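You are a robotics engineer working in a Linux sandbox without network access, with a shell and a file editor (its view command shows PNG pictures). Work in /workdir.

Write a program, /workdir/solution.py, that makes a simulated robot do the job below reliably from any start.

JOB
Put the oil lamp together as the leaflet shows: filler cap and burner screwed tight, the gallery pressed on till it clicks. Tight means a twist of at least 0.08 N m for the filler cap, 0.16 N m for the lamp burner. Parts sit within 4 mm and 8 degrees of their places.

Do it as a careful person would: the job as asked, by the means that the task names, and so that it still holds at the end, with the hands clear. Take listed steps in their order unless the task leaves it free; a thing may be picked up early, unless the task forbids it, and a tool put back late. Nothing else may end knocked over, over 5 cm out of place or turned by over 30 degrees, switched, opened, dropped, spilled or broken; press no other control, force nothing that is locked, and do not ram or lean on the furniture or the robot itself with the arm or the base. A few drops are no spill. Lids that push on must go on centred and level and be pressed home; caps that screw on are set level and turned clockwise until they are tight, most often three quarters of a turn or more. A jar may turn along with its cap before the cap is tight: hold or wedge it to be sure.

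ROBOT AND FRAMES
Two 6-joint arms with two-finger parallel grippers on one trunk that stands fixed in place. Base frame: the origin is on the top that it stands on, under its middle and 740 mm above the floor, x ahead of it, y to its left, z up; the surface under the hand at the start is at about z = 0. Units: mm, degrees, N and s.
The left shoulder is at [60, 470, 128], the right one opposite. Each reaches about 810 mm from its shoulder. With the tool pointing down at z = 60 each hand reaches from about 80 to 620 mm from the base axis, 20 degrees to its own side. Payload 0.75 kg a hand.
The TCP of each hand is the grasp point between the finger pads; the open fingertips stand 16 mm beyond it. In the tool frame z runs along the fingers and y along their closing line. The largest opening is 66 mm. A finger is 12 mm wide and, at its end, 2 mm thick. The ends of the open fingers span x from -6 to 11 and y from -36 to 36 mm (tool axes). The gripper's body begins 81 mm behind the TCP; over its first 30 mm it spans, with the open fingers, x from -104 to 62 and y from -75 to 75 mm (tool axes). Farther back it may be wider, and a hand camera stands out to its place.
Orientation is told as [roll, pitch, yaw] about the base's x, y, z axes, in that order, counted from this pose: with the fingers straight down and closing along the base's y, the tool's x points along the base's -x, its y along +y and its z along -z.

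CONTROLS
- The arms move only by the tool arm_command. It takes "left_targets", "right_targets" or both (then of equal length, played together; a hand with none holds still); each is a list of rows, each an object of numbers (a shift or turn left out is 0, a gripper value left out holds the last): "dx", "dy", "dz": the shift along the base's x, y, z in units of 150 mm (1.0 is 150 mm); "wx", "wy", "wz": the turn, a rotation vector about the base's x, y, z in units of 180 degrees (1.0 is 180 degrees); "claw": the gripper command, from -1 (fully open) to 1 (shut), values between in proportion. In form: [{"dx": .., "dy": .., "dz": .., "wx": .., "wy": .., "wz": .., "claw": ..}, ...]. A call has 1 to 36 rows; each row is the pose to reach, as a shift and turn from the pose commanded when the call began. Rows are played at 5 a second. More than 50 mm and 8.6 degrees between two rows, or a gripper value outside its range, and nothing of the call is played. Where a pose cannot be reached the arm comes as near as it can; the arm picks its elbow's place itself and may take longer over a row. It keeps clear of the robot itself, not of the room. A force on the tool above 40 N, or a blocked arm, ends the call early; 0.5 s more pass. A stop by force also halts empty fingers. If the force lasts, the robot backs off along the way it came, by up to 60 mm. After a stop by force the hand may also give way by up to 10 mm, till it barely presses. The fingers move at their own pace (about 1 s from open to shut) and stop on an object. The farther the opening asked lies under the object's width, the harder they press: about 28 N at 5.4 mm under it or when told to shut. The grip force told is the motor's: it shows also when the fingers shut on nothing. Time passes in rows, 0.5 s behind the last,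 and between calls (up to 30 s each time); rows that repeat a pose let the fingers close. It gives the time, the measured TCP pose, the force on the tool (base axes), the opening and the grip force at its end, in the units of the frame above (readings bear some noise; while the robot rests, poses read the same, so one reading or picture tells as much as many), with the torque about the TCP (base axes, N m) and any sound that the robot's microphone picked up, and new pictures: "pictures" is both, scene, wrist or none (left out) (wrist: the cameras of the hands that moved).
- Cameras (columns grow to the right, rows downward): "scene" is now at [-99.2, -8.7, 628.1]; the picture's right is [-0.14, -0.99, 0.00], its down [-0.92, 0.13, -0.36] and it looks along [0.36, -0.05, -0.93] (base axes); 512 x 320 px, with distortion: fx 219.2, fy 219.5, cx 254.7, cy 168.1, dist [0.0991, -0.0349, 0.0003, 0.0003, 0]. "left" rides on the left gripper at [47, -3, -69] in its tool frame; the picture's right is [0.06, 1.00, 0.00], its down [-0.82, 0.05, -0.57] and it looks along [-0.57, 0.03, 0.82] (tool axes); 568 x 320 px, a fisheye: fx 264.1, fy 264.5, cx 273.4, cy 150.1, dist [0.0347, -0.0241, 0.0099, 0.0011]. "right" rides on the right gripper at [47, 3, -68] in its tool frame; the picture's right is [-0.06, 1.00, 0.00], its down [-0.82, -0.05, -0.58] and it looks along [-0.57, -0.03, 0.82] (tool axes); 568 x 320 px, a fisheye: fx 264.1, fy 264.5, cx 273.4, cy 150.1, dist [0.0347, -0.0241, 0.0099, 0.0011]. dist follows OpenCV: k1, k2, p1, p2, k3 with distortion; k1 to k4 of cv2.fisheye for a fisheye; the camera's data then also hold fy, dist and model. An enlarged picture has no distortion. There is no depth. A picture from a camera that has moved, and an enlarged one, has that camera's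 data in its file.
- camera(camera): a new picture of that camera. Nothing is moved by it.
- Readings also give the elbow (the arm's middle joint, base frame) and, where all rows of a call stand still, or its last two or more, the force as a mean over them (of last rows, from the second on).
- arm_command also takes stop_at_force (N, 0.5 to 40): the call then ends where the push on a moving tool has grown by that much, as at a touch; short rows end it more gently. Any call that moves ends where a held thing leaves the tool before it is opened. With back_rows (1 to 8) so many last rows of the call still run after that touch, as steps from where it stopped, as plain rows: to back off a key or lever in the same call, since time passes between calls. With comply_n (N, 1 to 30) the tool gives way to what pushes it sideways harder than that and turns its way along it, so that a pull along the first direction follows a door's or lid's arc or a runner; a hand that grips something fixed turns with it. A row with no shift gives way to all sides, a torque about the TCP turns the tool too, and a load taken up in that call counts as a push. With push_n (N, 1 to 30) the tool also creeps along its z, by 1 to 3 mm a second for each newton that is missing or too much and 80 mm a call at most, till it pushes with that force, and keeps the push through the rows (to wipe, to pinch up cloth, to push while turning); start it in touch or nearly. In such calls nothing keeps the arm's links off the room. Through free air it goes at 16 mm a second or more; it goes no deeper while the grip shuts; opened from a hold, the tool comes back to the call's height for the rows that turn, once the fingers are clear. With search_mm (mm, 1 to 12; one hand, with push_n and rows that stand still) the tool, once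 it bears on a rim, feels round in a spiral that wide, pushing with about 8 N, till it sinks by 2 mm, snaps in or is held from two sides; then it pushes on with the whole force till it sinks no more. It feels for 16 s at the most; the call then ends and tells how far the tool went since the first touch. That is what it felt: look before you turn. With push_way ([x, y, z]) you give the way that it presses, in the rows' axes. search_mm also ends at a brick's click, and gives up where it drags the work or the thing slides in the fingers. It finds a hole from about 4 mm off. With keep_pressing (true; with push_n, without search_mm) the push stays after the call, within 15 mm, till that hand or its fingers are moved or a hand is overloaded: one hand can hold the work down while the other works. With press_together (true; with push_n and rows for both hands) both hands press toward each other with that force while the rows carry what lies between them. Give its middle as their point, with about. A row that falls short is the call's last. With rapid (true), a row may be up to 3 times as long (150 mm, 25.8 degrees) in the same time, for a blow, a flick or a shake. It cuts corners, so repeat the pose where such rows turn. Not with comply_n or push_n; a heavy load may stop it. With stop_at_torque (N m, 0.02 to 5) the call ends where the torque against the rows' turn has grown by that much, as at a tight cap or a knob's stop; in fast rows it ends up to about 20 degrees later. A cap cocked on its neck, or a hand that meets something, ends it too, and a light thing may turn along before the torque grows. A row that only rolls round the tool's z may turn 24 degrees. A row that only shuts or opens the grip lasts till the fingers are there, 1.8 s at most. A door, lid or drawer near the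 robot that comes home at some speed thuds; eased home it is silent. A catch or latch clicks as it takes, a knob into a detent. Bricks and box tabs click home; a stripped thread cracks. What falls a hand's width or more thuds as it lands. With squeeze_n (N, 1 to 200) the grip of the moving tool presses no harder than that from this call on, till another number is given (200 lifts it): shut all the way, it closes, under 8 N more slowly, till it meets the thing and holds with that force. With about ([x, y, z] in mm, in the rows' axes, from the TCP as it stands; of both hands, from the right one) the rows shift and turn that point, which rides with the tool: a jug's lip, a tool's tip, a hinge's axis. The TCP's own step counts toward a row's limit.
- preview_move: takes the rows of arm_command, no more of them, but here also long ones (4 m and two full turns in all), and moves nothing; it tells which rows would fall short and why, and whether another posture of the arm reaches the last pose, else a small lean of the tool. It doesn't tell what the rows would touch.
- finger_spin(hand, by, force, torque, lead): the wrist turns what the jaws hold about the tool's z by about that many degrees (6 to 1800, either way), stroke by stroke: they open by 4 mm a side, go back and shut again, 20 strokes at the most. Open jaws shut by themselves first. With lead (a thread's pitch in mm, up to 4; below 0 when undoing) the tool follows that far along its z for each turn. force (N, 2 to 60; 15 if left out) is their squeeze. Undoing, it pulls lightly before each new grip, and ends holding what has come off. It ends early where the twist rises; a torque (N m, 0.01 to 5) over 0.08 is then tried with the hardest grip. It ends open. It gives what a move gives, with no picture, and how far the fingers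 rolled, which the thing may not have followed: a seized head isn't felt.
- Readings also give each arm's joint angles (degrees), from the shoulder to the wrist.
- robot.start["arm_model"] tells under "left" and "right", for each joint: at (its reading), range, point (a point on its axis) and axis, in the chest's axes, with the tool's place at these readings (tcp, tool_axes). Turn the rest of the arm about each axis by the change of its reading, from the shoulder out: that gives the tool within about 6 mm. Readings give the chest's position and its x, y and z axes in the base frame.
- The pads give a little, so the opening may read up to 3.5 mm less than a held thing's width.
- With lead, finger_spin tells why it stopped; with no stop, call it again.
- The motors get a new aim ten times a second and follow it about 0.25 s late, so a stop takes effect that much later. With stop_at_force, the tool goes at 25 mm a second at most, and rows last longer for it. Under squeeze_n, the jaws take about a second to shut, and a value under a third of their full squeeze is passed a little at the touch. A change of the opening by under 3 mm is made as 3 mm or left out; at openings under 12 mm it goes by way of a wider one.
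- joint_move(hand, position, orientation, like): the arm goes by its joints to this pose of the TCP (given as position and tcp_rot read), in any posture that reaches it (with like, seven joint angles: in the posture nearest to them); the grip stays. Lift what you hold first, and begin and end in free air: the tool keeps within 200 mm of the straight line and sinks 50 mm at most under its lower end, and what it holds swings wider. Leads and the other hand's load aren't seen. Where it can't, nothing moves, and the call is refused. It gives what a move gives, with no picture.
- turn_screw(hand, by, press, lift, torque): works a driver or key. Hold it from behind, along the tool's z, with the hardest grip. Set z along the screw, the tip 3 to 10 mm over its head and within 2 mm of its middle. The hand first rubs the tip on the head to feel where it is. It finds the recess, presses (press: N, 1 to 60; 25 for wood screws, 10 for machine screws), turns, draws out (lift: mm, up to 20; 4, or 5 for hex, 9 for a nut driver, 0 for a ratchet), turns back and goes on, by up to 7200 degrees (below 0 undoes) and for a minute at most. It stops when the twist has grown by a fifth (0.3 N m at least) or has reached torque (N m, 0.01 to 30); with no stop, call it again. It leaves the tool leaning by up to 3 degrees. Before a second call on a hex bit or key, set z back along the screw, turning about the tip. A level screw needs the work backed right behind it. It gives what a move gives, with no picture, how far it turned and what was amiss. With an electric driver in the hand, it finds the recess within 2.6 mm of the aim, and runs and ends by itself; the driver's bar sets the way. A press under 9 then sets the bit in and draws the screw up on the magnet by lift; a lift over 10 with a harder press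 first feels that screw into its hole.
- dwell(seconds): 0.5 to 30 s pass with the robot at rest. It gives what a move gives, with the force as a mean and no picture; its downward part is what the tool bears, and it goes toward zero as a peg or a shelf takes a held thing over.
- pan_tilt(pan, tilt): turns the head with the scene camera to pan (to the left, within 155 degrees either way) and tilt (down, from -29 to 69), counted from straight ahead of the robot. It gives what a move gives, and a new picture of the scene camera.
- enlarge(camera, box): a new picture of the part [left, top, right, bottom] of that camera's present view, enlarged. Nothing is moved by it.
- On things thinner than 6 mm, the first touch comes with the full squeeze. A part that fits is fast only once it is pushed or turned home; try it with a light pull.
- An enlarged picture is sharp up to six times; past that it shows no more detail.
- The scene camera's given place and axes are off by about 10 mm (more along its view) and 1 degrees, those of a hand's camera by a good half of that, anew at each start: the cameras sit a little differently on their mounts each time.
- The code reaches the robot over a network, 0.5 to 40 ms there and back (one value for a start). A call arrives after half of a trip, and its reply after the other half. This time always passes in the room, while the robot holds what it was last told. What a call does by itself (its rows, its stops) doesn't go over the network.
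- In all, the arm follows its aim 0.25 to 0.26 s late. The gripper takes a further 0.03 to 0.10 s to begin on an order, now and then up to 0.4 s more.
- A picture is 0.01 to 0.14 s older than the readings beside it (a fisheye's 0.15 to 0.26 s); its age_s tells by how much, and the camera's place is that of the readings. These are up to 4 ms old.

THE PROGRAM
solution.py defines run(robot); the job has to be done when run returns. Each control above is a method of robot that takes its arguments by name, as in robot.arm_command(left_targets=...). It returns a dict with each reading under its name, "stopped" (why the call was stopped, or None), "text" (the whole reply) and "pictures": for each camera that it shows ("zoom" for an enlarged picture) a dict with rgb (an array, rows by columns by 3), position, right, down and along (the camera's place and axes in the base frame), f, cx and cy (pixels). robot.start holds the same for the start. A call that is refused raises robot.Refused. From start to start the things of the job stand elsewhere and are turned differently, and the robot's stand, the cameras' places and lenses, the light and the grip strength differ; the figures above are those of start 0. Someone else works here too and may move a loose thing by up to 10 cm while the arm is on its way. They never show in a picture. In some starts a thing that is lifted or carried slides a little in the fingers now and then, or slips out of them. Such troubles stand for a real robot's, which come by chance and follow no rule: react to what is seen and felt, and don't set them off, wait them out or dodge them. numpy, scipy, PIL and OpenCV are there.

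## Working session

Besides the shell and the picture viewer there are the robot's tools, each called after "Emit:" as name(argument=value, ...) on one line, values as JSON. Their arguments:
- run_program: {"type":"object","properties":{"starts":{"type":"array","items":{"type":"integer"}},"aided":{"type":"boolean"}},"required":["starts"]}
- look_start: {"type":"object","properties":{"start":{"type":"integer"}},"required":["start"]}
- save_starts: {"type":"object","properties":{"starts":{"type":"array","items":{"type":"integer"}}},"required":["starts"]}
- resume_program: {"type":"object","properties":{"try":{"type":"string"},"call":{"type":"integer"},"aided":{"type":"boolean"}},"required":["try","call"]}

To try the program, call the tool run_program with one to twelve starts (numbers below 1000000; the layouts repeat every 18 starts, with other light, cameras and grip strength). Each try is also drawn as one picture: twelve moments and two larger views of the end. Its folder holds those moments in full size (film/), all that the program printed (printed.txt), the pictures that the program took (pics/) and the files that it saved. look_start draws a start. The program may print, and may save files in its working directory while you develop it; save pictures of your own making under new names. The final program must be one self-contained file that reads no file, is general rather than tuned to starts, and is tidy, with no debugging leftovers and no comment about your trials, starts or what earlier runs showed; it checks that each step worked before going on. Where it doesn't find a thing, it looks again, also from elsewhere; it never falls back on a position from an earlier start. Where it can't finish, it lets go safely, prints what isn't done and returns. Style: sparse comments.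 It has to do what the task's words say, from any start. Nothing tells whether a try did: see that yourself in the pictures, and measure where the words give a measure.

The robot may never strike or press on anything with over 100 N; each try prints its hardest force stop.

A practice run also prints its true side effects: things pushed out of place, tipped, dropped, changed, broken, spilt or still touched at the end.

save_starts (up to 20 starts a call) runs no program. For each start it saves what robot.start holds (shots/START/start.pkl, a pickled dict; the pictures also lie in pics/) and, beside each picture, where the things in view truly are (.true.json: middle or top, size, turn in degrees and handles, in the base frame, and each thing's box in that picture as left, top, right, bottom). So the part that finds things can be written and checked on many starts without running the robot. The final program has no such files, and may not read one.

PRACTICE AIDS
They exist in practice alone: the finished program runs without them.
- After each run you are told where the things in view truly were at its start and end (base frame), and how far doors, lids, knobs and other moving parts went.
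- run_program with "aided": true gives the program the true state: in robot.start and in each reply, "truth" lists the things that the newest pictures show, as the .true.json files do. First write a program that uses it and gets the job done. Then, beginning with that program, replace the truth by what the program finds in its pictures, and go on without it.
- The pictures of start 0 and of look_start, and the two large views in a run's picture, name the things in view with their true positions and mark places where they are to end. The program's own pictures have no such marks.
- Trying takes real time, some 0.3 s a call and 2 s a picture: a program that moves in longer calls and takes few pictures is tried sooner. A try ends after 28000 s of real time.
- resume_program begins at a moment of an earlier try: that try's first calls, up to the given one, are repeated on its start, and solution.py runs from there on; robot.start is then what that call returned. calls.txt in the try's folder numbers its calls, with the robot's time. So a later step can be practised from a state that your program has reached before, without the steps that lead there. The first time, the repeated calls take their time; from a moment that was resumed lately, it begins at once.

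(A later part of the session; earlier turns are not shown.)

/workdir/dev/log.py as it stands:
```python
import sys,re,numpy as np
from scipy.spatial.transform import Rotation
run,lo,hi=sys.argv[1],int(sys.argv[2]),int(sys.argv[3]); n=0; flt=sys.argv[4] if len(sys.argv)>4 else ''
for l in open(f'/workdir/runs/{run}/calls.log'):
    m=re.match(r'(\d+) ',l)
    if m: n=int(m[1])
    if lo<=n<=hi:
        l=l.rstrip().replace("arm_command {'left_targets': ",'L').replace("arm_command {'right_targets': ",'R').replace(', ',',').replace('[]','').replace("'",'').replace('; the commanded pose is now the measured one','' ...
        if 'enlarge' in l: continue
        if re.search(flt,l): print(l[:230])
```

```bash
cd /workdir; python3 dev/log.py 049_start146 75 225 '^#|ov|stopped' | grep -v recover | cut -c1-150;  python3 dev/log.py 049_start148 120 205 '^#|ov' | grep -v recover | cut -c1-150; grep -h "^   ov.* cap" runs/049_start15[124]/calls.log | grep -v "gal\|bur\|sha" | cut -c1-50 | paste - - - - | head -20
```

```text
   ov26 left f276 sta97 fon80
   ov27 left f276 sta97 fon82
# joint font left [1.1 0.4 0.3] truth [166.0,42.0,40.0] t0 [10.0,70.0] est [163.8  44.9  40.4]
   ov28 right f635 sta99 fon55
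   ov29 right f635 sta99 fon63
# joint font right [1.8 0.  1.5] truth [166.0,42.0,40.0] t0 [10.0,70.0] est [164.   44.8  40. ]
   ov30 left f453 sta97 fon81
   ov31 left f453 sta97 fon81
# mounted font truth [166.0,43.0,40.0] t0 [10.0,70.0] est [163.   45.3  40. ]
# mount cap
# grasp cap left 0
   ov32 left f1146 cap93
   ov33 left f839 cap94
   ov34 left f846 fon96 cap96
# joint cap left [ 3.7 32.4  1.6] truth [190.0,83.0,93.0] t1 [86.0,101.0] est [186.7  85.8  93.1]
   ov35 left f836 fon95 cap96
# joint cap left [ 1.4 32.6  1. ] truth [194.0,85.0,94.0] t2 [86.0,102.0] est [190.6  88.   93.5]
   ov36 right f1235 fon78 cap91
# joint cap right [ 0.7 33.   2.2] truth [194.0,85.0,94.0] t2 [86.0,102.0] est [190.7  87.3  94. ]
   ov37 left f832 fon95 cap95
# joint cap left [ 2.3 21.3  1. ] truth [195.0,84.0,82.0] t1 [75.0,90.0] est [192.3  86.7  82.3]
   ov38 right f1398 fon76 cap93
# joint cap right [ 2.  21.8  0.3] truth [195.0,84.0,82.0] t1 [75.0,90.0] est [192.2  86.   82.8]
   ov39 left f883 fon97 cap98
# joint cap left [0.3 5.  0.5] truth [193.0,85.0,66.0] t0 [59.0,74.0] est [190.1  86.4  66.1]
   ov40 right f1621 fon66 cap98
# joint cap right [0.3 5.5 0.6] truth [193.0,85.0,66.0] t0 [59.0,74.0] est [190.   86.2  66.5]
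   ov41 left f953 fon100 cap98
# joint cap left [0.3 3.9 0.2] truth [193.0,84.0,65.0] t0 [58.0,73.0] est [190.9  86.3  65. ]
   ov42 left f973 fon89 cap98
# joint cap left [0.2 3.  0.2] truth [193.0,83.0,64.0] t0 [56.0,71.0] est [191.   85.9  64. ]
   ov43 left f956 fon92 cap97
# joint cap left [0.3 1.5 0.2] truth [194.0,82.0,63.0] t0 [55.0,70.0] est [191.9  85.3  62.6]
180 L19,stop_at_torque: 0.12} 280.8 [195.5,80.5,74.1] [1.0,-0.1,-131.4] F [-1.3,4.0,0.5] T [-0.22,0.08,-0.09] o 23.6 32.9 [stopped in row 10 (left han
   ov44 left f1064 fon79 cap22
# joint cap left [0.  0.8 0. ] truth [198.0,80.0,62.0] t0 [54.0,69.0] est [190.9  85.8  61.9]
# grasp cap left 0
   ov45 left f1167 fon84 cap12
   ov46 left f1167 fon59 cap97
   ov47 left f894 fon56 cap96
212 L17,stop_at_torque: 0.12} 317.2 [197.6,79.1,75.5] [-0.2,-0.7,45.1] F [-1.2,3.1,0.1] T [-0.19,0.03,-0.17] o 23.6 33.0 [stopped in row 3 (left hand)
   ov48 left f1050 sta89 fon85 cap23
# joint cap left [0.  1.2 0. ] truth [198.0,79.0,62.0] t0 [54.0,69.0] est [191.3  85.4  62.4]
# grasp cap left 0
   ov39 right f812 sta92 fon85 cap98
# joint cap right [0.2 5.1 1.5] truth [291.0,-52.0,66.0] t0 [58.0,74.0] est [286.7 -54.6  65.6]
   ov40 left f1398 fon61 cap82
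   ov41 left f1398 fon61 cap83
# joint cap left [0.2 4.6 0.4] truth [291.0,-52.0,66.0] t0 [58.0,74.0] est [287.2 -54.   65.1]
   ov42 right f930 sta96 fon90 cap95
# joint cap right [0.1 5.6 0.2] truth [290.0,-51.0,66.0] t0 [59.0,74.0] est [286.  -53.6  66.2]
   ov43 right f896 fon98 cap98
# joint cap right [0.1 4.4 0.1] truth [290.0,-51.0,65.0] t0 [58.0,73.0] est [285.5 -53.3  65.1]
   ov44 right f898 fon94 cap97
# joint cap right [0.1 3.2 0.2] truth [290.0,-50.0,64.0] t0 [56.0,71.0] est [285.4 -53.2  63.9]
   ov45 right f892 fon96 cap97
# joint cap right [0.1 1.7 0.2] truth [291.0,-50.0,63.0] t0 [55.0,70.0] est [286.  -52.9  62.5]
   ov46 right f1024 fon85 cap24
# joint cap right [0. 0. 0.] truth [286.0,-44.0,62.0] t0 [54.0,69.0] est [286.7 -52.2  60.8]
# grasp cap right 0
   ov32 right f1106 cap93	   ov33 right f844 cap94	   ov34 right f932 cap95	   ov35 left f1132 cap93
   ov36 left f877 cap95	   ov37 left f821 sta82 fon69 cap96	   ov38 left f818 sta83 fon76 cap97	   ov39 right f977 fon68 cap96
   ov40 left f822 sta84 fon85 cap97	   ov41 right f1127 fon68 cap89	   ov42 left f848 sta92 fon86 cap92	   ov43 right f1344 fon61 cap95
   ov44 left f940 fon100 cap99	   ov45 left f925 fon99 cap99	   ov46 left f927 fon96 cap97	   ov47 left f923 cap96
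   ov48 left f1033 fon100 cap97	   ov49 left f1124 sta100 fon87 cap97	   ov32 left f1294 cap93	   ov33 left f1012 cap93
   ov34 left f940 sta86 fon80 cap96	   ov35 left f911 sta87 fon75 cap94	   ov36 right f998 sta100 fon68 cap93	   ov37 left f963 sta93 fon77 cap95
   ov38 right f1136 sta100 fon68 cap98	   ov39 left f1040 sta100 fon75 cap96	   ov40 right f1364 sta100 fon58 cap94	   ov41 left f1082 sta89 fon80 cap98
   ov42 left f1085 sta90 fon79 cap98	   ov43 left f1105 sta92 fon83 cap97	   ov44 left f1107 sta89 fon77 cap91	   ov45 left f1210 sta91 fon83 cap94
   ov46 left f1241 sta91 fon80 cap96	   ov6 left f267 sta92 fon85 cap98 rin90 wic83 spr	   ov31 left f1122 sta100 cap93	   ov32 left f839 sta100 cap94
   ov33 left f762 sta86 fon83 cap97	   ov34 left f824 sta85 fon85 cap97	   ov35 right f1329 fon71 cap96	   ov36 left f851 sta86 fon85 cap97
   ov37 right f1515 fon68 cap97	   ov38 left f856 sta84 fon81 cap98	   ov39 right f1621 fon62 cap96	   ov40 left f918 fon92 cap97
   ov41 left f916 fon95 cap99	   ov42 left f915 fon96 cap99	   ov43 left f937 fon98 cap96	   ov44 left f1047 fon88 cap96
   ov45 left f1141 sta94 fon86 cap98			
```

```bash
cd /workdir && python3 dev/log.py 049_start144 392 436 | grep -v "recover\|dwell" | cut -c1-150; python3 dev/log.py 049_start150 440 461 '^#|ov|squeeze' | grep -v recover | cut -c1-150; grep -h squeeze_n runs/049_start1*/calls.log | grep -o " o [0-9.]*" | sort -k2 -n | uniq -c | awk '{printf "%s:%s ",$3,$1}'
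```

```text
392 L5} 582.6 [238.7,-8.9,104.0] [0.2,2.2,97.3] F [3.7,-6.1,8.8] T [0.26,0.26,-0.09] o 30.2 33.5 
393 L5} 584.1 [238.7,-8.9,104.0] [0.1,2.6,97.4] F [2.6,-7.8,10.7] T [0.26,0.33,-0.03] o 30.2 33.1 
394 L5} 585.7 [238.7,-8.9,104.0] [0.2,2.6,97.4] F [1.0,-2.2,8.7] T [0.19,0.35,-0.04] o 30.2 32.2 
395 L5} 587.2 [238.9,-9.2,104.0] [0.1,2.7,97.4] F [2.5,-3.2,12.3] T [0.33,0.33,0.0] o 30.2 33.0 
396 L20,stop_at_torque: 0.12} 595.8 [239.4,-10.7,103.3] [-1.3,-2.9,-54.1] F [1.4,1.3,3.8] T [-0.47,0.21,0.04] o 30.2 33.4 
397 L5} 597.3 [239.4,-10.7,103.2] [-1.3,-2.9,-54.3] F [2.3,-0.6,5.4] T [-0.32,0.34,0.06] o 30.2 32.7 
398 L5} 598.8 [239.4,-10.7,103.1] [-1.2,-3.0,-54.4] F [5.5,-7.3,13.6] T [0.15,0.35,0.05] o 30.2 32.6 
399 L20,stop_at_torque: 0.12} 601.2 [239.3,-10.8,102.8] [1.9,-3.0,-112.8] F [2.1,-3.4,3.0] T [0.17,0.15,-0.1] o 30.2 33.1 [stopped in row 9 (left hand
400 L5} 602.8 [239.3,-10.9,102.7] [2.0,-3.1,-112.5] F [2.7,-5.7,5.9] T [0.32,0.22,-0.12] o 30.2 32.6 
401 L5} 604.3 [239.3,-11.0,102.7] [2.1,-3.3,-112.5] F [3.1,-7.1,10.5] T [0.51,0.49,-0.15] o 30.2 33.3 
402 L5} 605.9 [239.2,-11.0,102.7] [2.3,-3.5,-112.4] F [4.1,-8.3,11.0] T [0.51,0.48,-0.15] o 30.5 33.2 
403 L5} 607.4 [239.3,-11.1,102.7] [2.4,-3.5,-112.4] F [3.1,-7.4,11.8] T [0.53,0.47,-0.11] o 30.5 33.7 
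404 L2} 608.3 [239.3,-11.1,102.8] [2.5,-3.5,-115.9] F [-1.1,3.2,3.0] T [0.05,0.17,0.17] o 30.5 33.2 
406 L5} 610.9 [239.3,-11.1,102.8] [2.5,-3.4,-116.2] F [-1.6,3.2,3.5] T [-0.01,0.09,0.13] o 30.5 33.0 
407 L5} 612.4 [239.4,-11.3,102.7] [2.6,-3.5,-116.3] F [1.8,-3.1,15.7] T [0.58,0.42,0.07] o 30.2 32.7 
408 L2} 613.4 [238.8,-11.7,102.7] [3.0,-3.6,-120.7] F [1.0,-5.3,15.7] T [0.56,0.39,0.32] o 30.2 33.3 
410 L2} 615.4 [239.6,-12.8,104.2] [3.6,-4.2,-120.5] F [4.5,-11.1,-0.7] T [0.1,0.02,-0.03] o 45.4 0.1 
411 L6} 617.1 [239.6,-12.5,115.6] [-3.7,-3.1,-13.0] F [-1.5,8.3,-3.0] T [-0.19,-0.01,0.02] o 45.4 0.0 
412 L6} 618.9 [238.0,-12.9,121.8] [0.3,4.6,94.0] F [-2.2,3.4,0.3] T [0.23,0.05,-0.01] o 45.4 0.1 
413 L8} 621.0 [242.3,-10.7,127.0] [0.9,0.8,94.6] F [1.6,-1.6,3.5] T [0.18,0.13,-0.03] o 45.4 0.0 
   ov76 left f706 fon100 bur83
# joint burner left [ 0.3 -0.9  0.1] truth [236.0,-7.0,96.0] t0 [62.0,130.0] est [246.3  -5.4  95.5]
415 L1} 622.2 [240.4,-10.3,118.7] [0.9,0.6,94.6] F [3.4,-5.7,3.6] T [0.22,0.12,-0.04] o 45.4 0.0 
416 L1} 622.9 [239.5,-8.2,110.5] [1.0,0.2,94.4] F [4.2,-9.8,1.7] T [0.21,0.07,0.03] o 45.4 0.0 
417 L1} 623.7 [238.0,-9.1,107.4] [0.8,0.4,94.2] F [4.3,-9.5,2.2] T [0.22,0.14,0.01] o 45.4 0.2 
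418 L1} 624.4 [238.1,-8.5,100.5] [0.6,0.4,94.2] F [4.8,-12.3,1.6] T [0.2,0.07,-0.01] o 45.4 0.0 
419 L1} 625.1 [238.0,-8.7,99.9] [0.6,0.5,94.2] F [3.7,-9.7,1.2] T [0.02,0.05,-0.04] o 45.4 0.1 
420 L2,squeeze_n: 200} 626.6 [238.7,-8.4,99.8] [0.6,0.5,94.2] F [3.4,-6.1,1.8] T [0.23,0.19,-0.01] o 41.7 33.7 
421 L1} 627.3 [238.7,-8.4,99.8] [0.6,0.5,94.2] F [3.8,-5.2,1.4] T [0.2,0.16,-0.01] o 41.7 33.1 
422 L2} 628.5 [238.6,-8.4,99.7] [0.6,0.5,94.2] F [2.3,-5.6,2.2] T [0.13,0.0,-0.03] o 57.7 0.2 
423 L11} 631.2 [237.6,-8.4,151.9] [0.9,0.0,94.0] F [-4.4,12.1,-4.8] T [-0.24,-0.09,-0.01] o 57.7 0.1 
424 R1} 632.0 [205.7,-454.5,274.1] [0.5,1.4,-2.5] F [-0.6,0.8,-2.7] T [0.0,-0.19,-0.04] o 66.1 0.1 
# grasp burner left 0
425 L11} 634.8 [237.7,-9.5,161.0] [-1.1,1.6,51.4] F [3.4,-10.1,1.0] T [-0.02,0.03,-0.02] o 65.8 0.1 
   ov77 left f873 fon100 bur82
   ov78 left f873 fon100 bur84
427 L11} 638.1 [239.2,-10.0,126.1] [-0.9,1.4,51.2] F [2.1,-2.5,3.0] T [0.21,0.14,0.0] o 44.8 0.1 
   ov79 left f658 fon98 bur82
   ov80 left f658 fon98 bur81
429 L1} 639.4 [238.7,-9.3,122.2] [-0.7,1.2,51.2] F [1.4,-3.8,3.4] T [0.23,0.12,-0.02] o 44.8 0.2 
430 L1} 640.1 [238.7,-9.3,119.9] [-0.7,1.3,51.2] F [1.7,-4.1,3.1] T [0.18,0.12,-0.02] o 44.8 0.1 
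431 L1} 640.8 [238.8,-9.6,119.6] [-0.8,1.3,51.2] F [1.4,-3.6,3.8] T [0.18,0.13,0.01] o 44.8 0.1 
432 L1} 641.6 [238.9,-9.4,117.6] [-0.8,1.3,51.2] F [1.4,-3.1,3.3] T [0.22,0.14,-0.01] o 44.8 0.1 
433 L1} 642.3 [238.7,-9.6,116.0] [-0.8,1.3,51.2] F [2.2,-3.2,3.5] T [0.21,0.11,0.01] o 44.8 0.1 
434 L1} 643.0 [237.6,-9.5,110.9] [-0.8,1.6,51.5] F [0.9,-4.6,3.9] T [0.23,0.02,-0.03] o 44.8 0.0 
435 L1} 643.8 [238.3,-9.3,110.8] [-0.9,1.4,51.5] F [0.1,1.3,2.2] T [0.14,0.08,0.0] o 44.8 0.0 
436 L1} 644.5 [238.4,-9.6,110.1] [-1.0,1.4,51.5] F [0.8,-1.7,4.1] T [0.19,0.14,-0.01] o 44.8 0.1 
   ov83 left f709 fon86 bur85
# joint burner left [ 0.2 -0.5  0.2] truth [357.0,48.0,96.0] t0 [62.0,130.0] est [359.2  52.8  95.7]
460 L2,squeeze_n: 200} 650.9 [360.9,46.6,99.3] [0.7,0.7,111.0] F [4.5,-5.0,0.3] T [0.07,0.16,0.0] o 41.8 32.9 
16.9:1 17.1:1 17.5:2 17.6:5 17.7:1 20.3:2 20.4:1 20.5:2 21.1:2 21.2:1 21.3:1 21.4:1 23.4:5 23.5:5 23.6:17 23.7:17 23.8:21 23.9:10 24.0:6 29.4:2 29.6:6 29.7:2 29.8:12 29.9:8 30.0:13 30.1:16 30.2:11 30.3:1 30.4:3 30.5:1 30.6:1 32.9:2 33.0:1 33.4:1 33.5:1 33.8:2 33.9:1 34.2:1 34.4:1 36.3:1 36.4:2 37.4:7 37.5:1 37.6:1 40.6:4 40.9:2 41.0:2 41.7:1 41.8:1 41.9:2 42.0:1 42.3:1 42.6:3 42.7:1 49.7:1 49.8:1 49.9:1 50.1:1 50.2:2 50.3:1 50.5:2 50.6:1 58.4:1 58.6:1 58.8:1 58.9:1 59.0:1 59.2:1 59.3:3 59.6:1 
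```

```bash
cd /workdir && wc -l src/* && cat src/75_fit.py
```

```text
    83 src/10_geom.py
   206 src/20_arm.py
   159 src/30_vision.py
    63 src/35_parts.py
   272 src/40_belief.py
   207 src/45_scan.py
   190 src/50_room.py
   105 src/55_search.py
   236 src/60_hands.py
   245 src/65_find.py
   364 src/70_moves.py
   204 src/75_fit.py
   172 src/80_job.py
  2506 total


# ---------------------------------------------------------------- fitting and screwing

Screw = namedtuple("Screw", "twist press")
SCREWS = {"cap": Screw(0.08, 3), "burner": Screw(0.16, 12)}
WRIST_DRAG = 0.05
FINGERTIP = np.array([3.5, 0, 14.5])


class Fitting(Moves):
    def liking(self, name):
        """What else speaks for a plan: room to turn a screw, or a filler that is easy to get at."""
        def winding(plan):
            return min(SIDES[plan.hand] * self.joints(plan.hand, plan.target @ plan.grip)[5], 0) / 100

        def filler(plan):
            at = plan.target @ np.array(SEATS["cap"].at)
            return -min(max(self.span(hand, at), 460) / 30 + detour[hand] for hand in SIDES)

        if name == "font":
            detour = {hand: 2 * (self.reach(hand, "cap", self.pose("cap"), (0,)) == -np.inf) for hand in SIDES}
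            return filler
        return winding if name in SCREWS else indifferent

    def fetch(self, name):
        """Pick a part up so that it can go on its seat."""
        tilts, rise = (0,) if name in SCREWS else GRIPS[name].tilts, SEATS[name].clear + 20
        for _ in range(5):
            self.refresh()
            now = tilts
            if self.lying(name) or self.inverted(name):
                now = () if self.inverted(name) or name in SCREWS or name in MARKS else RAISING_TILTS[::-1]
            elif name in MARKS:
                self.mark(name)
            plan = self.choose(name, [self.seat(name)], rise, now, self.liking(name))
            if plan is not None:
                return self.take(name, plan)
            self.relay(name, tilts, rise)
        raise Trouble(f"no way to take the {name}")

    def look_at_joint(self, camera, name):
        """Enlarge the place where a part meets its seat. Returns the share of the part's edges found."""
        B, part, seat = self.belief, self.pose(name), self.seat(name)
        radius = 30 if name == "ring" else RADIUS[name]
        rim = np.array([radius * heading(a) for a in range(0, 360, 30)])
        points = np.vstack([part @ rim, part @ (rim + Z * min(HEIGHT[name], 60)), seat @ (rim - Z * 5)])
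        B.doubt("stand", [0.3, 0.3, 0, 0, 0, 0])
        if B.on_lamp("font"):
            B.doubt("font", [0.3, 0.3, 0, 0, 0, 0.3])
        view, names = self.picture_of(camera, points, 14), [n for n in B.parts if n == name or B.on_lamp(n)]
        if name == "chimney" and camera == B.holder(name):
            # Seen end on, the glass has no edges that can be told from the lamp's behind it.
            return self.observe(view, [n for n in names if n != name]).get("gallery", 0)
        if B.holder(name):
            return self.look_at_held(view, name, names)
        return self.observe(view, names).get(name, 0)

    def watch(self, hand, name):
        """Bring the free hand to see the joint from the side that the working hand's camera judges worst."""
        other, point = OTHER[hand], self.seat(name) @ (Z * (SEATS[name].entry + 8))
        ray = unit((point - self.eye(hand).p) * [1, 1, 0])
        return self.viewpoint(other, point, 140 + RADIUS[name], lambda s: s[:, 2] + np.abs(np.cross(s, ray)[:, 2]))

    def insert(self, name):
        """Carry a held part over its seat, measure from two sides how it stands there, and lower it."""
        hand, seat = self.belief.parent[name], SEATS[name]
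        self.carry(name, spun(self.seat(name)), seat.clear + 20, self.liking(name))
        self.look_at_joint(hand, name)
        cameras = (hand, OTHER[hand]) if self.watch(hand, name) else (hand,)

        def measure():
            self.check_grip(hand, name)
            if max([self.look_at_joint(camera, name) for camera in cameras]) < 0.4:
                raise Trouble(f"cannot make out the {name} in the fingers")

        if seat.clear > seat.entry:
            self.approach(hand, self.over(name, self.seat(name), seat.clear), -Z, 12)
            measure()
        aside = np.zeros(3)
        for _ in range(4):
            self.approach(hand, self.over(name, self.seat(name), seat.entry).shifted(aside), -Z, 12)
            measure()
            self.creep(hand, self.over(name, self.seat(name), -3).shifted(aside), -Z, self.belief.value[name].p)
            measure()
            miss = self.pose(name).p - self.seat(name).p
            if self.gap(name, self.seat(name))[1] <= seat.rest:
                return
            # It has caught on a rim: aim a little the other way, and after that round about.
            aside = seat.play * unit(about(2, 120) @ aside if aside.any() else -miss * [1, 1, 0])
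            self.arms[hand].settle()
            self.glide(hand, self.pose(hand).shifted(Z * max(5, seat.entry + 12 - miss[2])), 6)
        raise Trouble(f"the {name} caught on the way down")

    def release(self, hand, name):
        """Let go of a part that sits on its seat."""
        local = self.pose(SEATS[name].on).inv @ self.pose(name)
        self.let_go(hand)
        at = np.r_[SEATS[name].at[:2], local.p[2]]
        self.belief.put(name, Pose(at, swing(local.axis, Z) @ local.R), [0.2, 0.2, 1, 0.3, 0.3, 1], SEATS[name].on)

    def twist(self, hand):
        return -float(self.arms[hand].reading("torque") @ self.arms[hand].pose.axis)

    def roll_room(self, hand, name):
        """How far the wrist is free to roll clockwise, and back."""
        arm = self.arms[hand]
        room = []
        for way in (-arm.side, arm.side):
            q = arm.q + np.arange(5, 350, 5.0)[:, None] * way * np.eye(6)[5]
            free = (np.abs(q[:, 5]) < 167) & (
                self.room.clearance(hand, q, loose_opening(name), skip=[name], tips=False) > 3)
            room.append(5.0 * np.argmin(free))
        return room

    def regrip(self, hand, name):
        """Open, roll back, and take the part again on its axis."""
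        arm = self.arms[hand]
        self.release(hand, name)
        self.park(OTHER[hand])
        back = self.roll_room(hand, name)[1]
        for _ in range(2 if back else 0):
            arm.roll(-back / 2, 20)
        grip = grip_pose(name, bearing(-(self.pose(name).inv @ self.pose(hand)).R[:, 0]), 0)
        self.approach(hand, self.pose(name) @ grip, -Z, 8)
        if self.look_at_joint(hand, name) < 0.35:
            raise Trouble(f"the {name} is not on its thread")
        self.creep(hand, self.pose(name) @ grip, -Z)
        self.close_on(hand, name)

    def press(self, hand, force):
        arm, step = self.arms[hand], 0.5
        for _ in range(10):
            arm.send([np.r_[-Z * step, 0, 0, 0]] * 5)
            missing = force - arm.reading("wrist_force")[2]
            if missing < 1:
                return
            step = np.clip(missing / 1.5, 1, 5)

    def stroke(self, hand, name):
        """Turn the held part clockwise as far as the wrist goes. Returns whether its twist rose."""
        arm, span = self.arms[hand], self.roll_room(hand, name)[0] - 25
        for _ in range(2 if span > 0 else 0):
            self.press(hand, SCREWS[name].press)
            stopped = arm.roll(span / 2, 8, stop_at_torque=0.12)
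            if stopped:
                return "torque" in stopped
        return False

    def tighten(self, hand, name, extra):
        """Turn on in small plain steps, since a stop lets the wrist spring back. Returns the twist borne."""
        arm, screw, most = self.arms[hand], SCREWS[name], 0.0
        self.press(hand, screw.press + extra)
        start = arm.pose.p
        for _ in range(5):
            arm.roll(5, 2.5)
            self.link.call("dwell", seconds=0.5)
            most = max(most, self.twist(hand) - WRIST_DRAG)
            if most > screw.twist + 0.07 or norm((arm.pose.p - start)[:2]) > 2.5:
                break
            if arm.reading("wrist_force")[2] < screw.press + extra - 3:
                self.press(hand, screw.press + extra)
        print(f"The {name} bore a twist of {most:.2f} N m.")
        return most

    def screw(self, name):
        """Screw a part on, till it has borne its twist in two grips running. Returns the hand."""
        B = self.belief
        if not B.holder(name):
            self.grasp(name, self.handiest(name, self.grips(name, self.pose(name), 0), self.liking(name)))
        hand, firm, weak = B.parent[name], 0, 0
        self.arms[hand].load = 0.0
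        if name == "burner":
            B.ignored.add("cap")
            B.marked.discard("font")
        try:
            if angle(self.pose(hand).axis, -Z) > 3 or norm(B.value[name].p[:2]) > 2.5:
                self.regrip(hand, name)
            for _ in range(16):
                if firm or self.stroke(hand, name):
                    bore = self.tighten(hand, name, min(2 * weak, 6)) > SCREWS[name].twist + (0.04 if weak < 3 else 0.01)
                    firm, weak = (firm + 1, weak) if bore else (0, weak + 1)
                if firm == 2:
                    return hand
                self.regrip(hand, name)
            raise Trouble(f"the {name} does not get tight")
        finally:
            if B.holder(name):
                self.release(hand, name)

    def snap(self, name):
        """Press the gallery down by its inner shoulder with both fingertips, till it clicks. Returns the hand."""
        shoulder = Z * SEATS["chimney"].at[2]
        grips = [Pose(shoulder - R @ FINGERTIP, R) for yaw in YAWS for tilt in (0, 12) for R in [tool_axes(yaw, tilt)]]
        plan = self.handiest(name, grips, lambda plan: -angle(plan.grip.axis, -Z) / 15)
        hand, arm = plan.hand, self.arms[plan.hand]
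        goal = self.reach_for(name, plan, 27.5, 34)
        if self.creep(hand, goal.shifted(-3 * Z), -Z, FINGERTIP) > 7:
            raise Trouble(f"the fingertips caught on the way into the {name}")
        for _ in range(16):
            if "snap" in self.link.heard or arm.reading("wrist_force")[2] > 36 or arm.send([np.r_[-3 * Z, 0, 0, 0]]):
                break
        arm.settle()
        return hand
```

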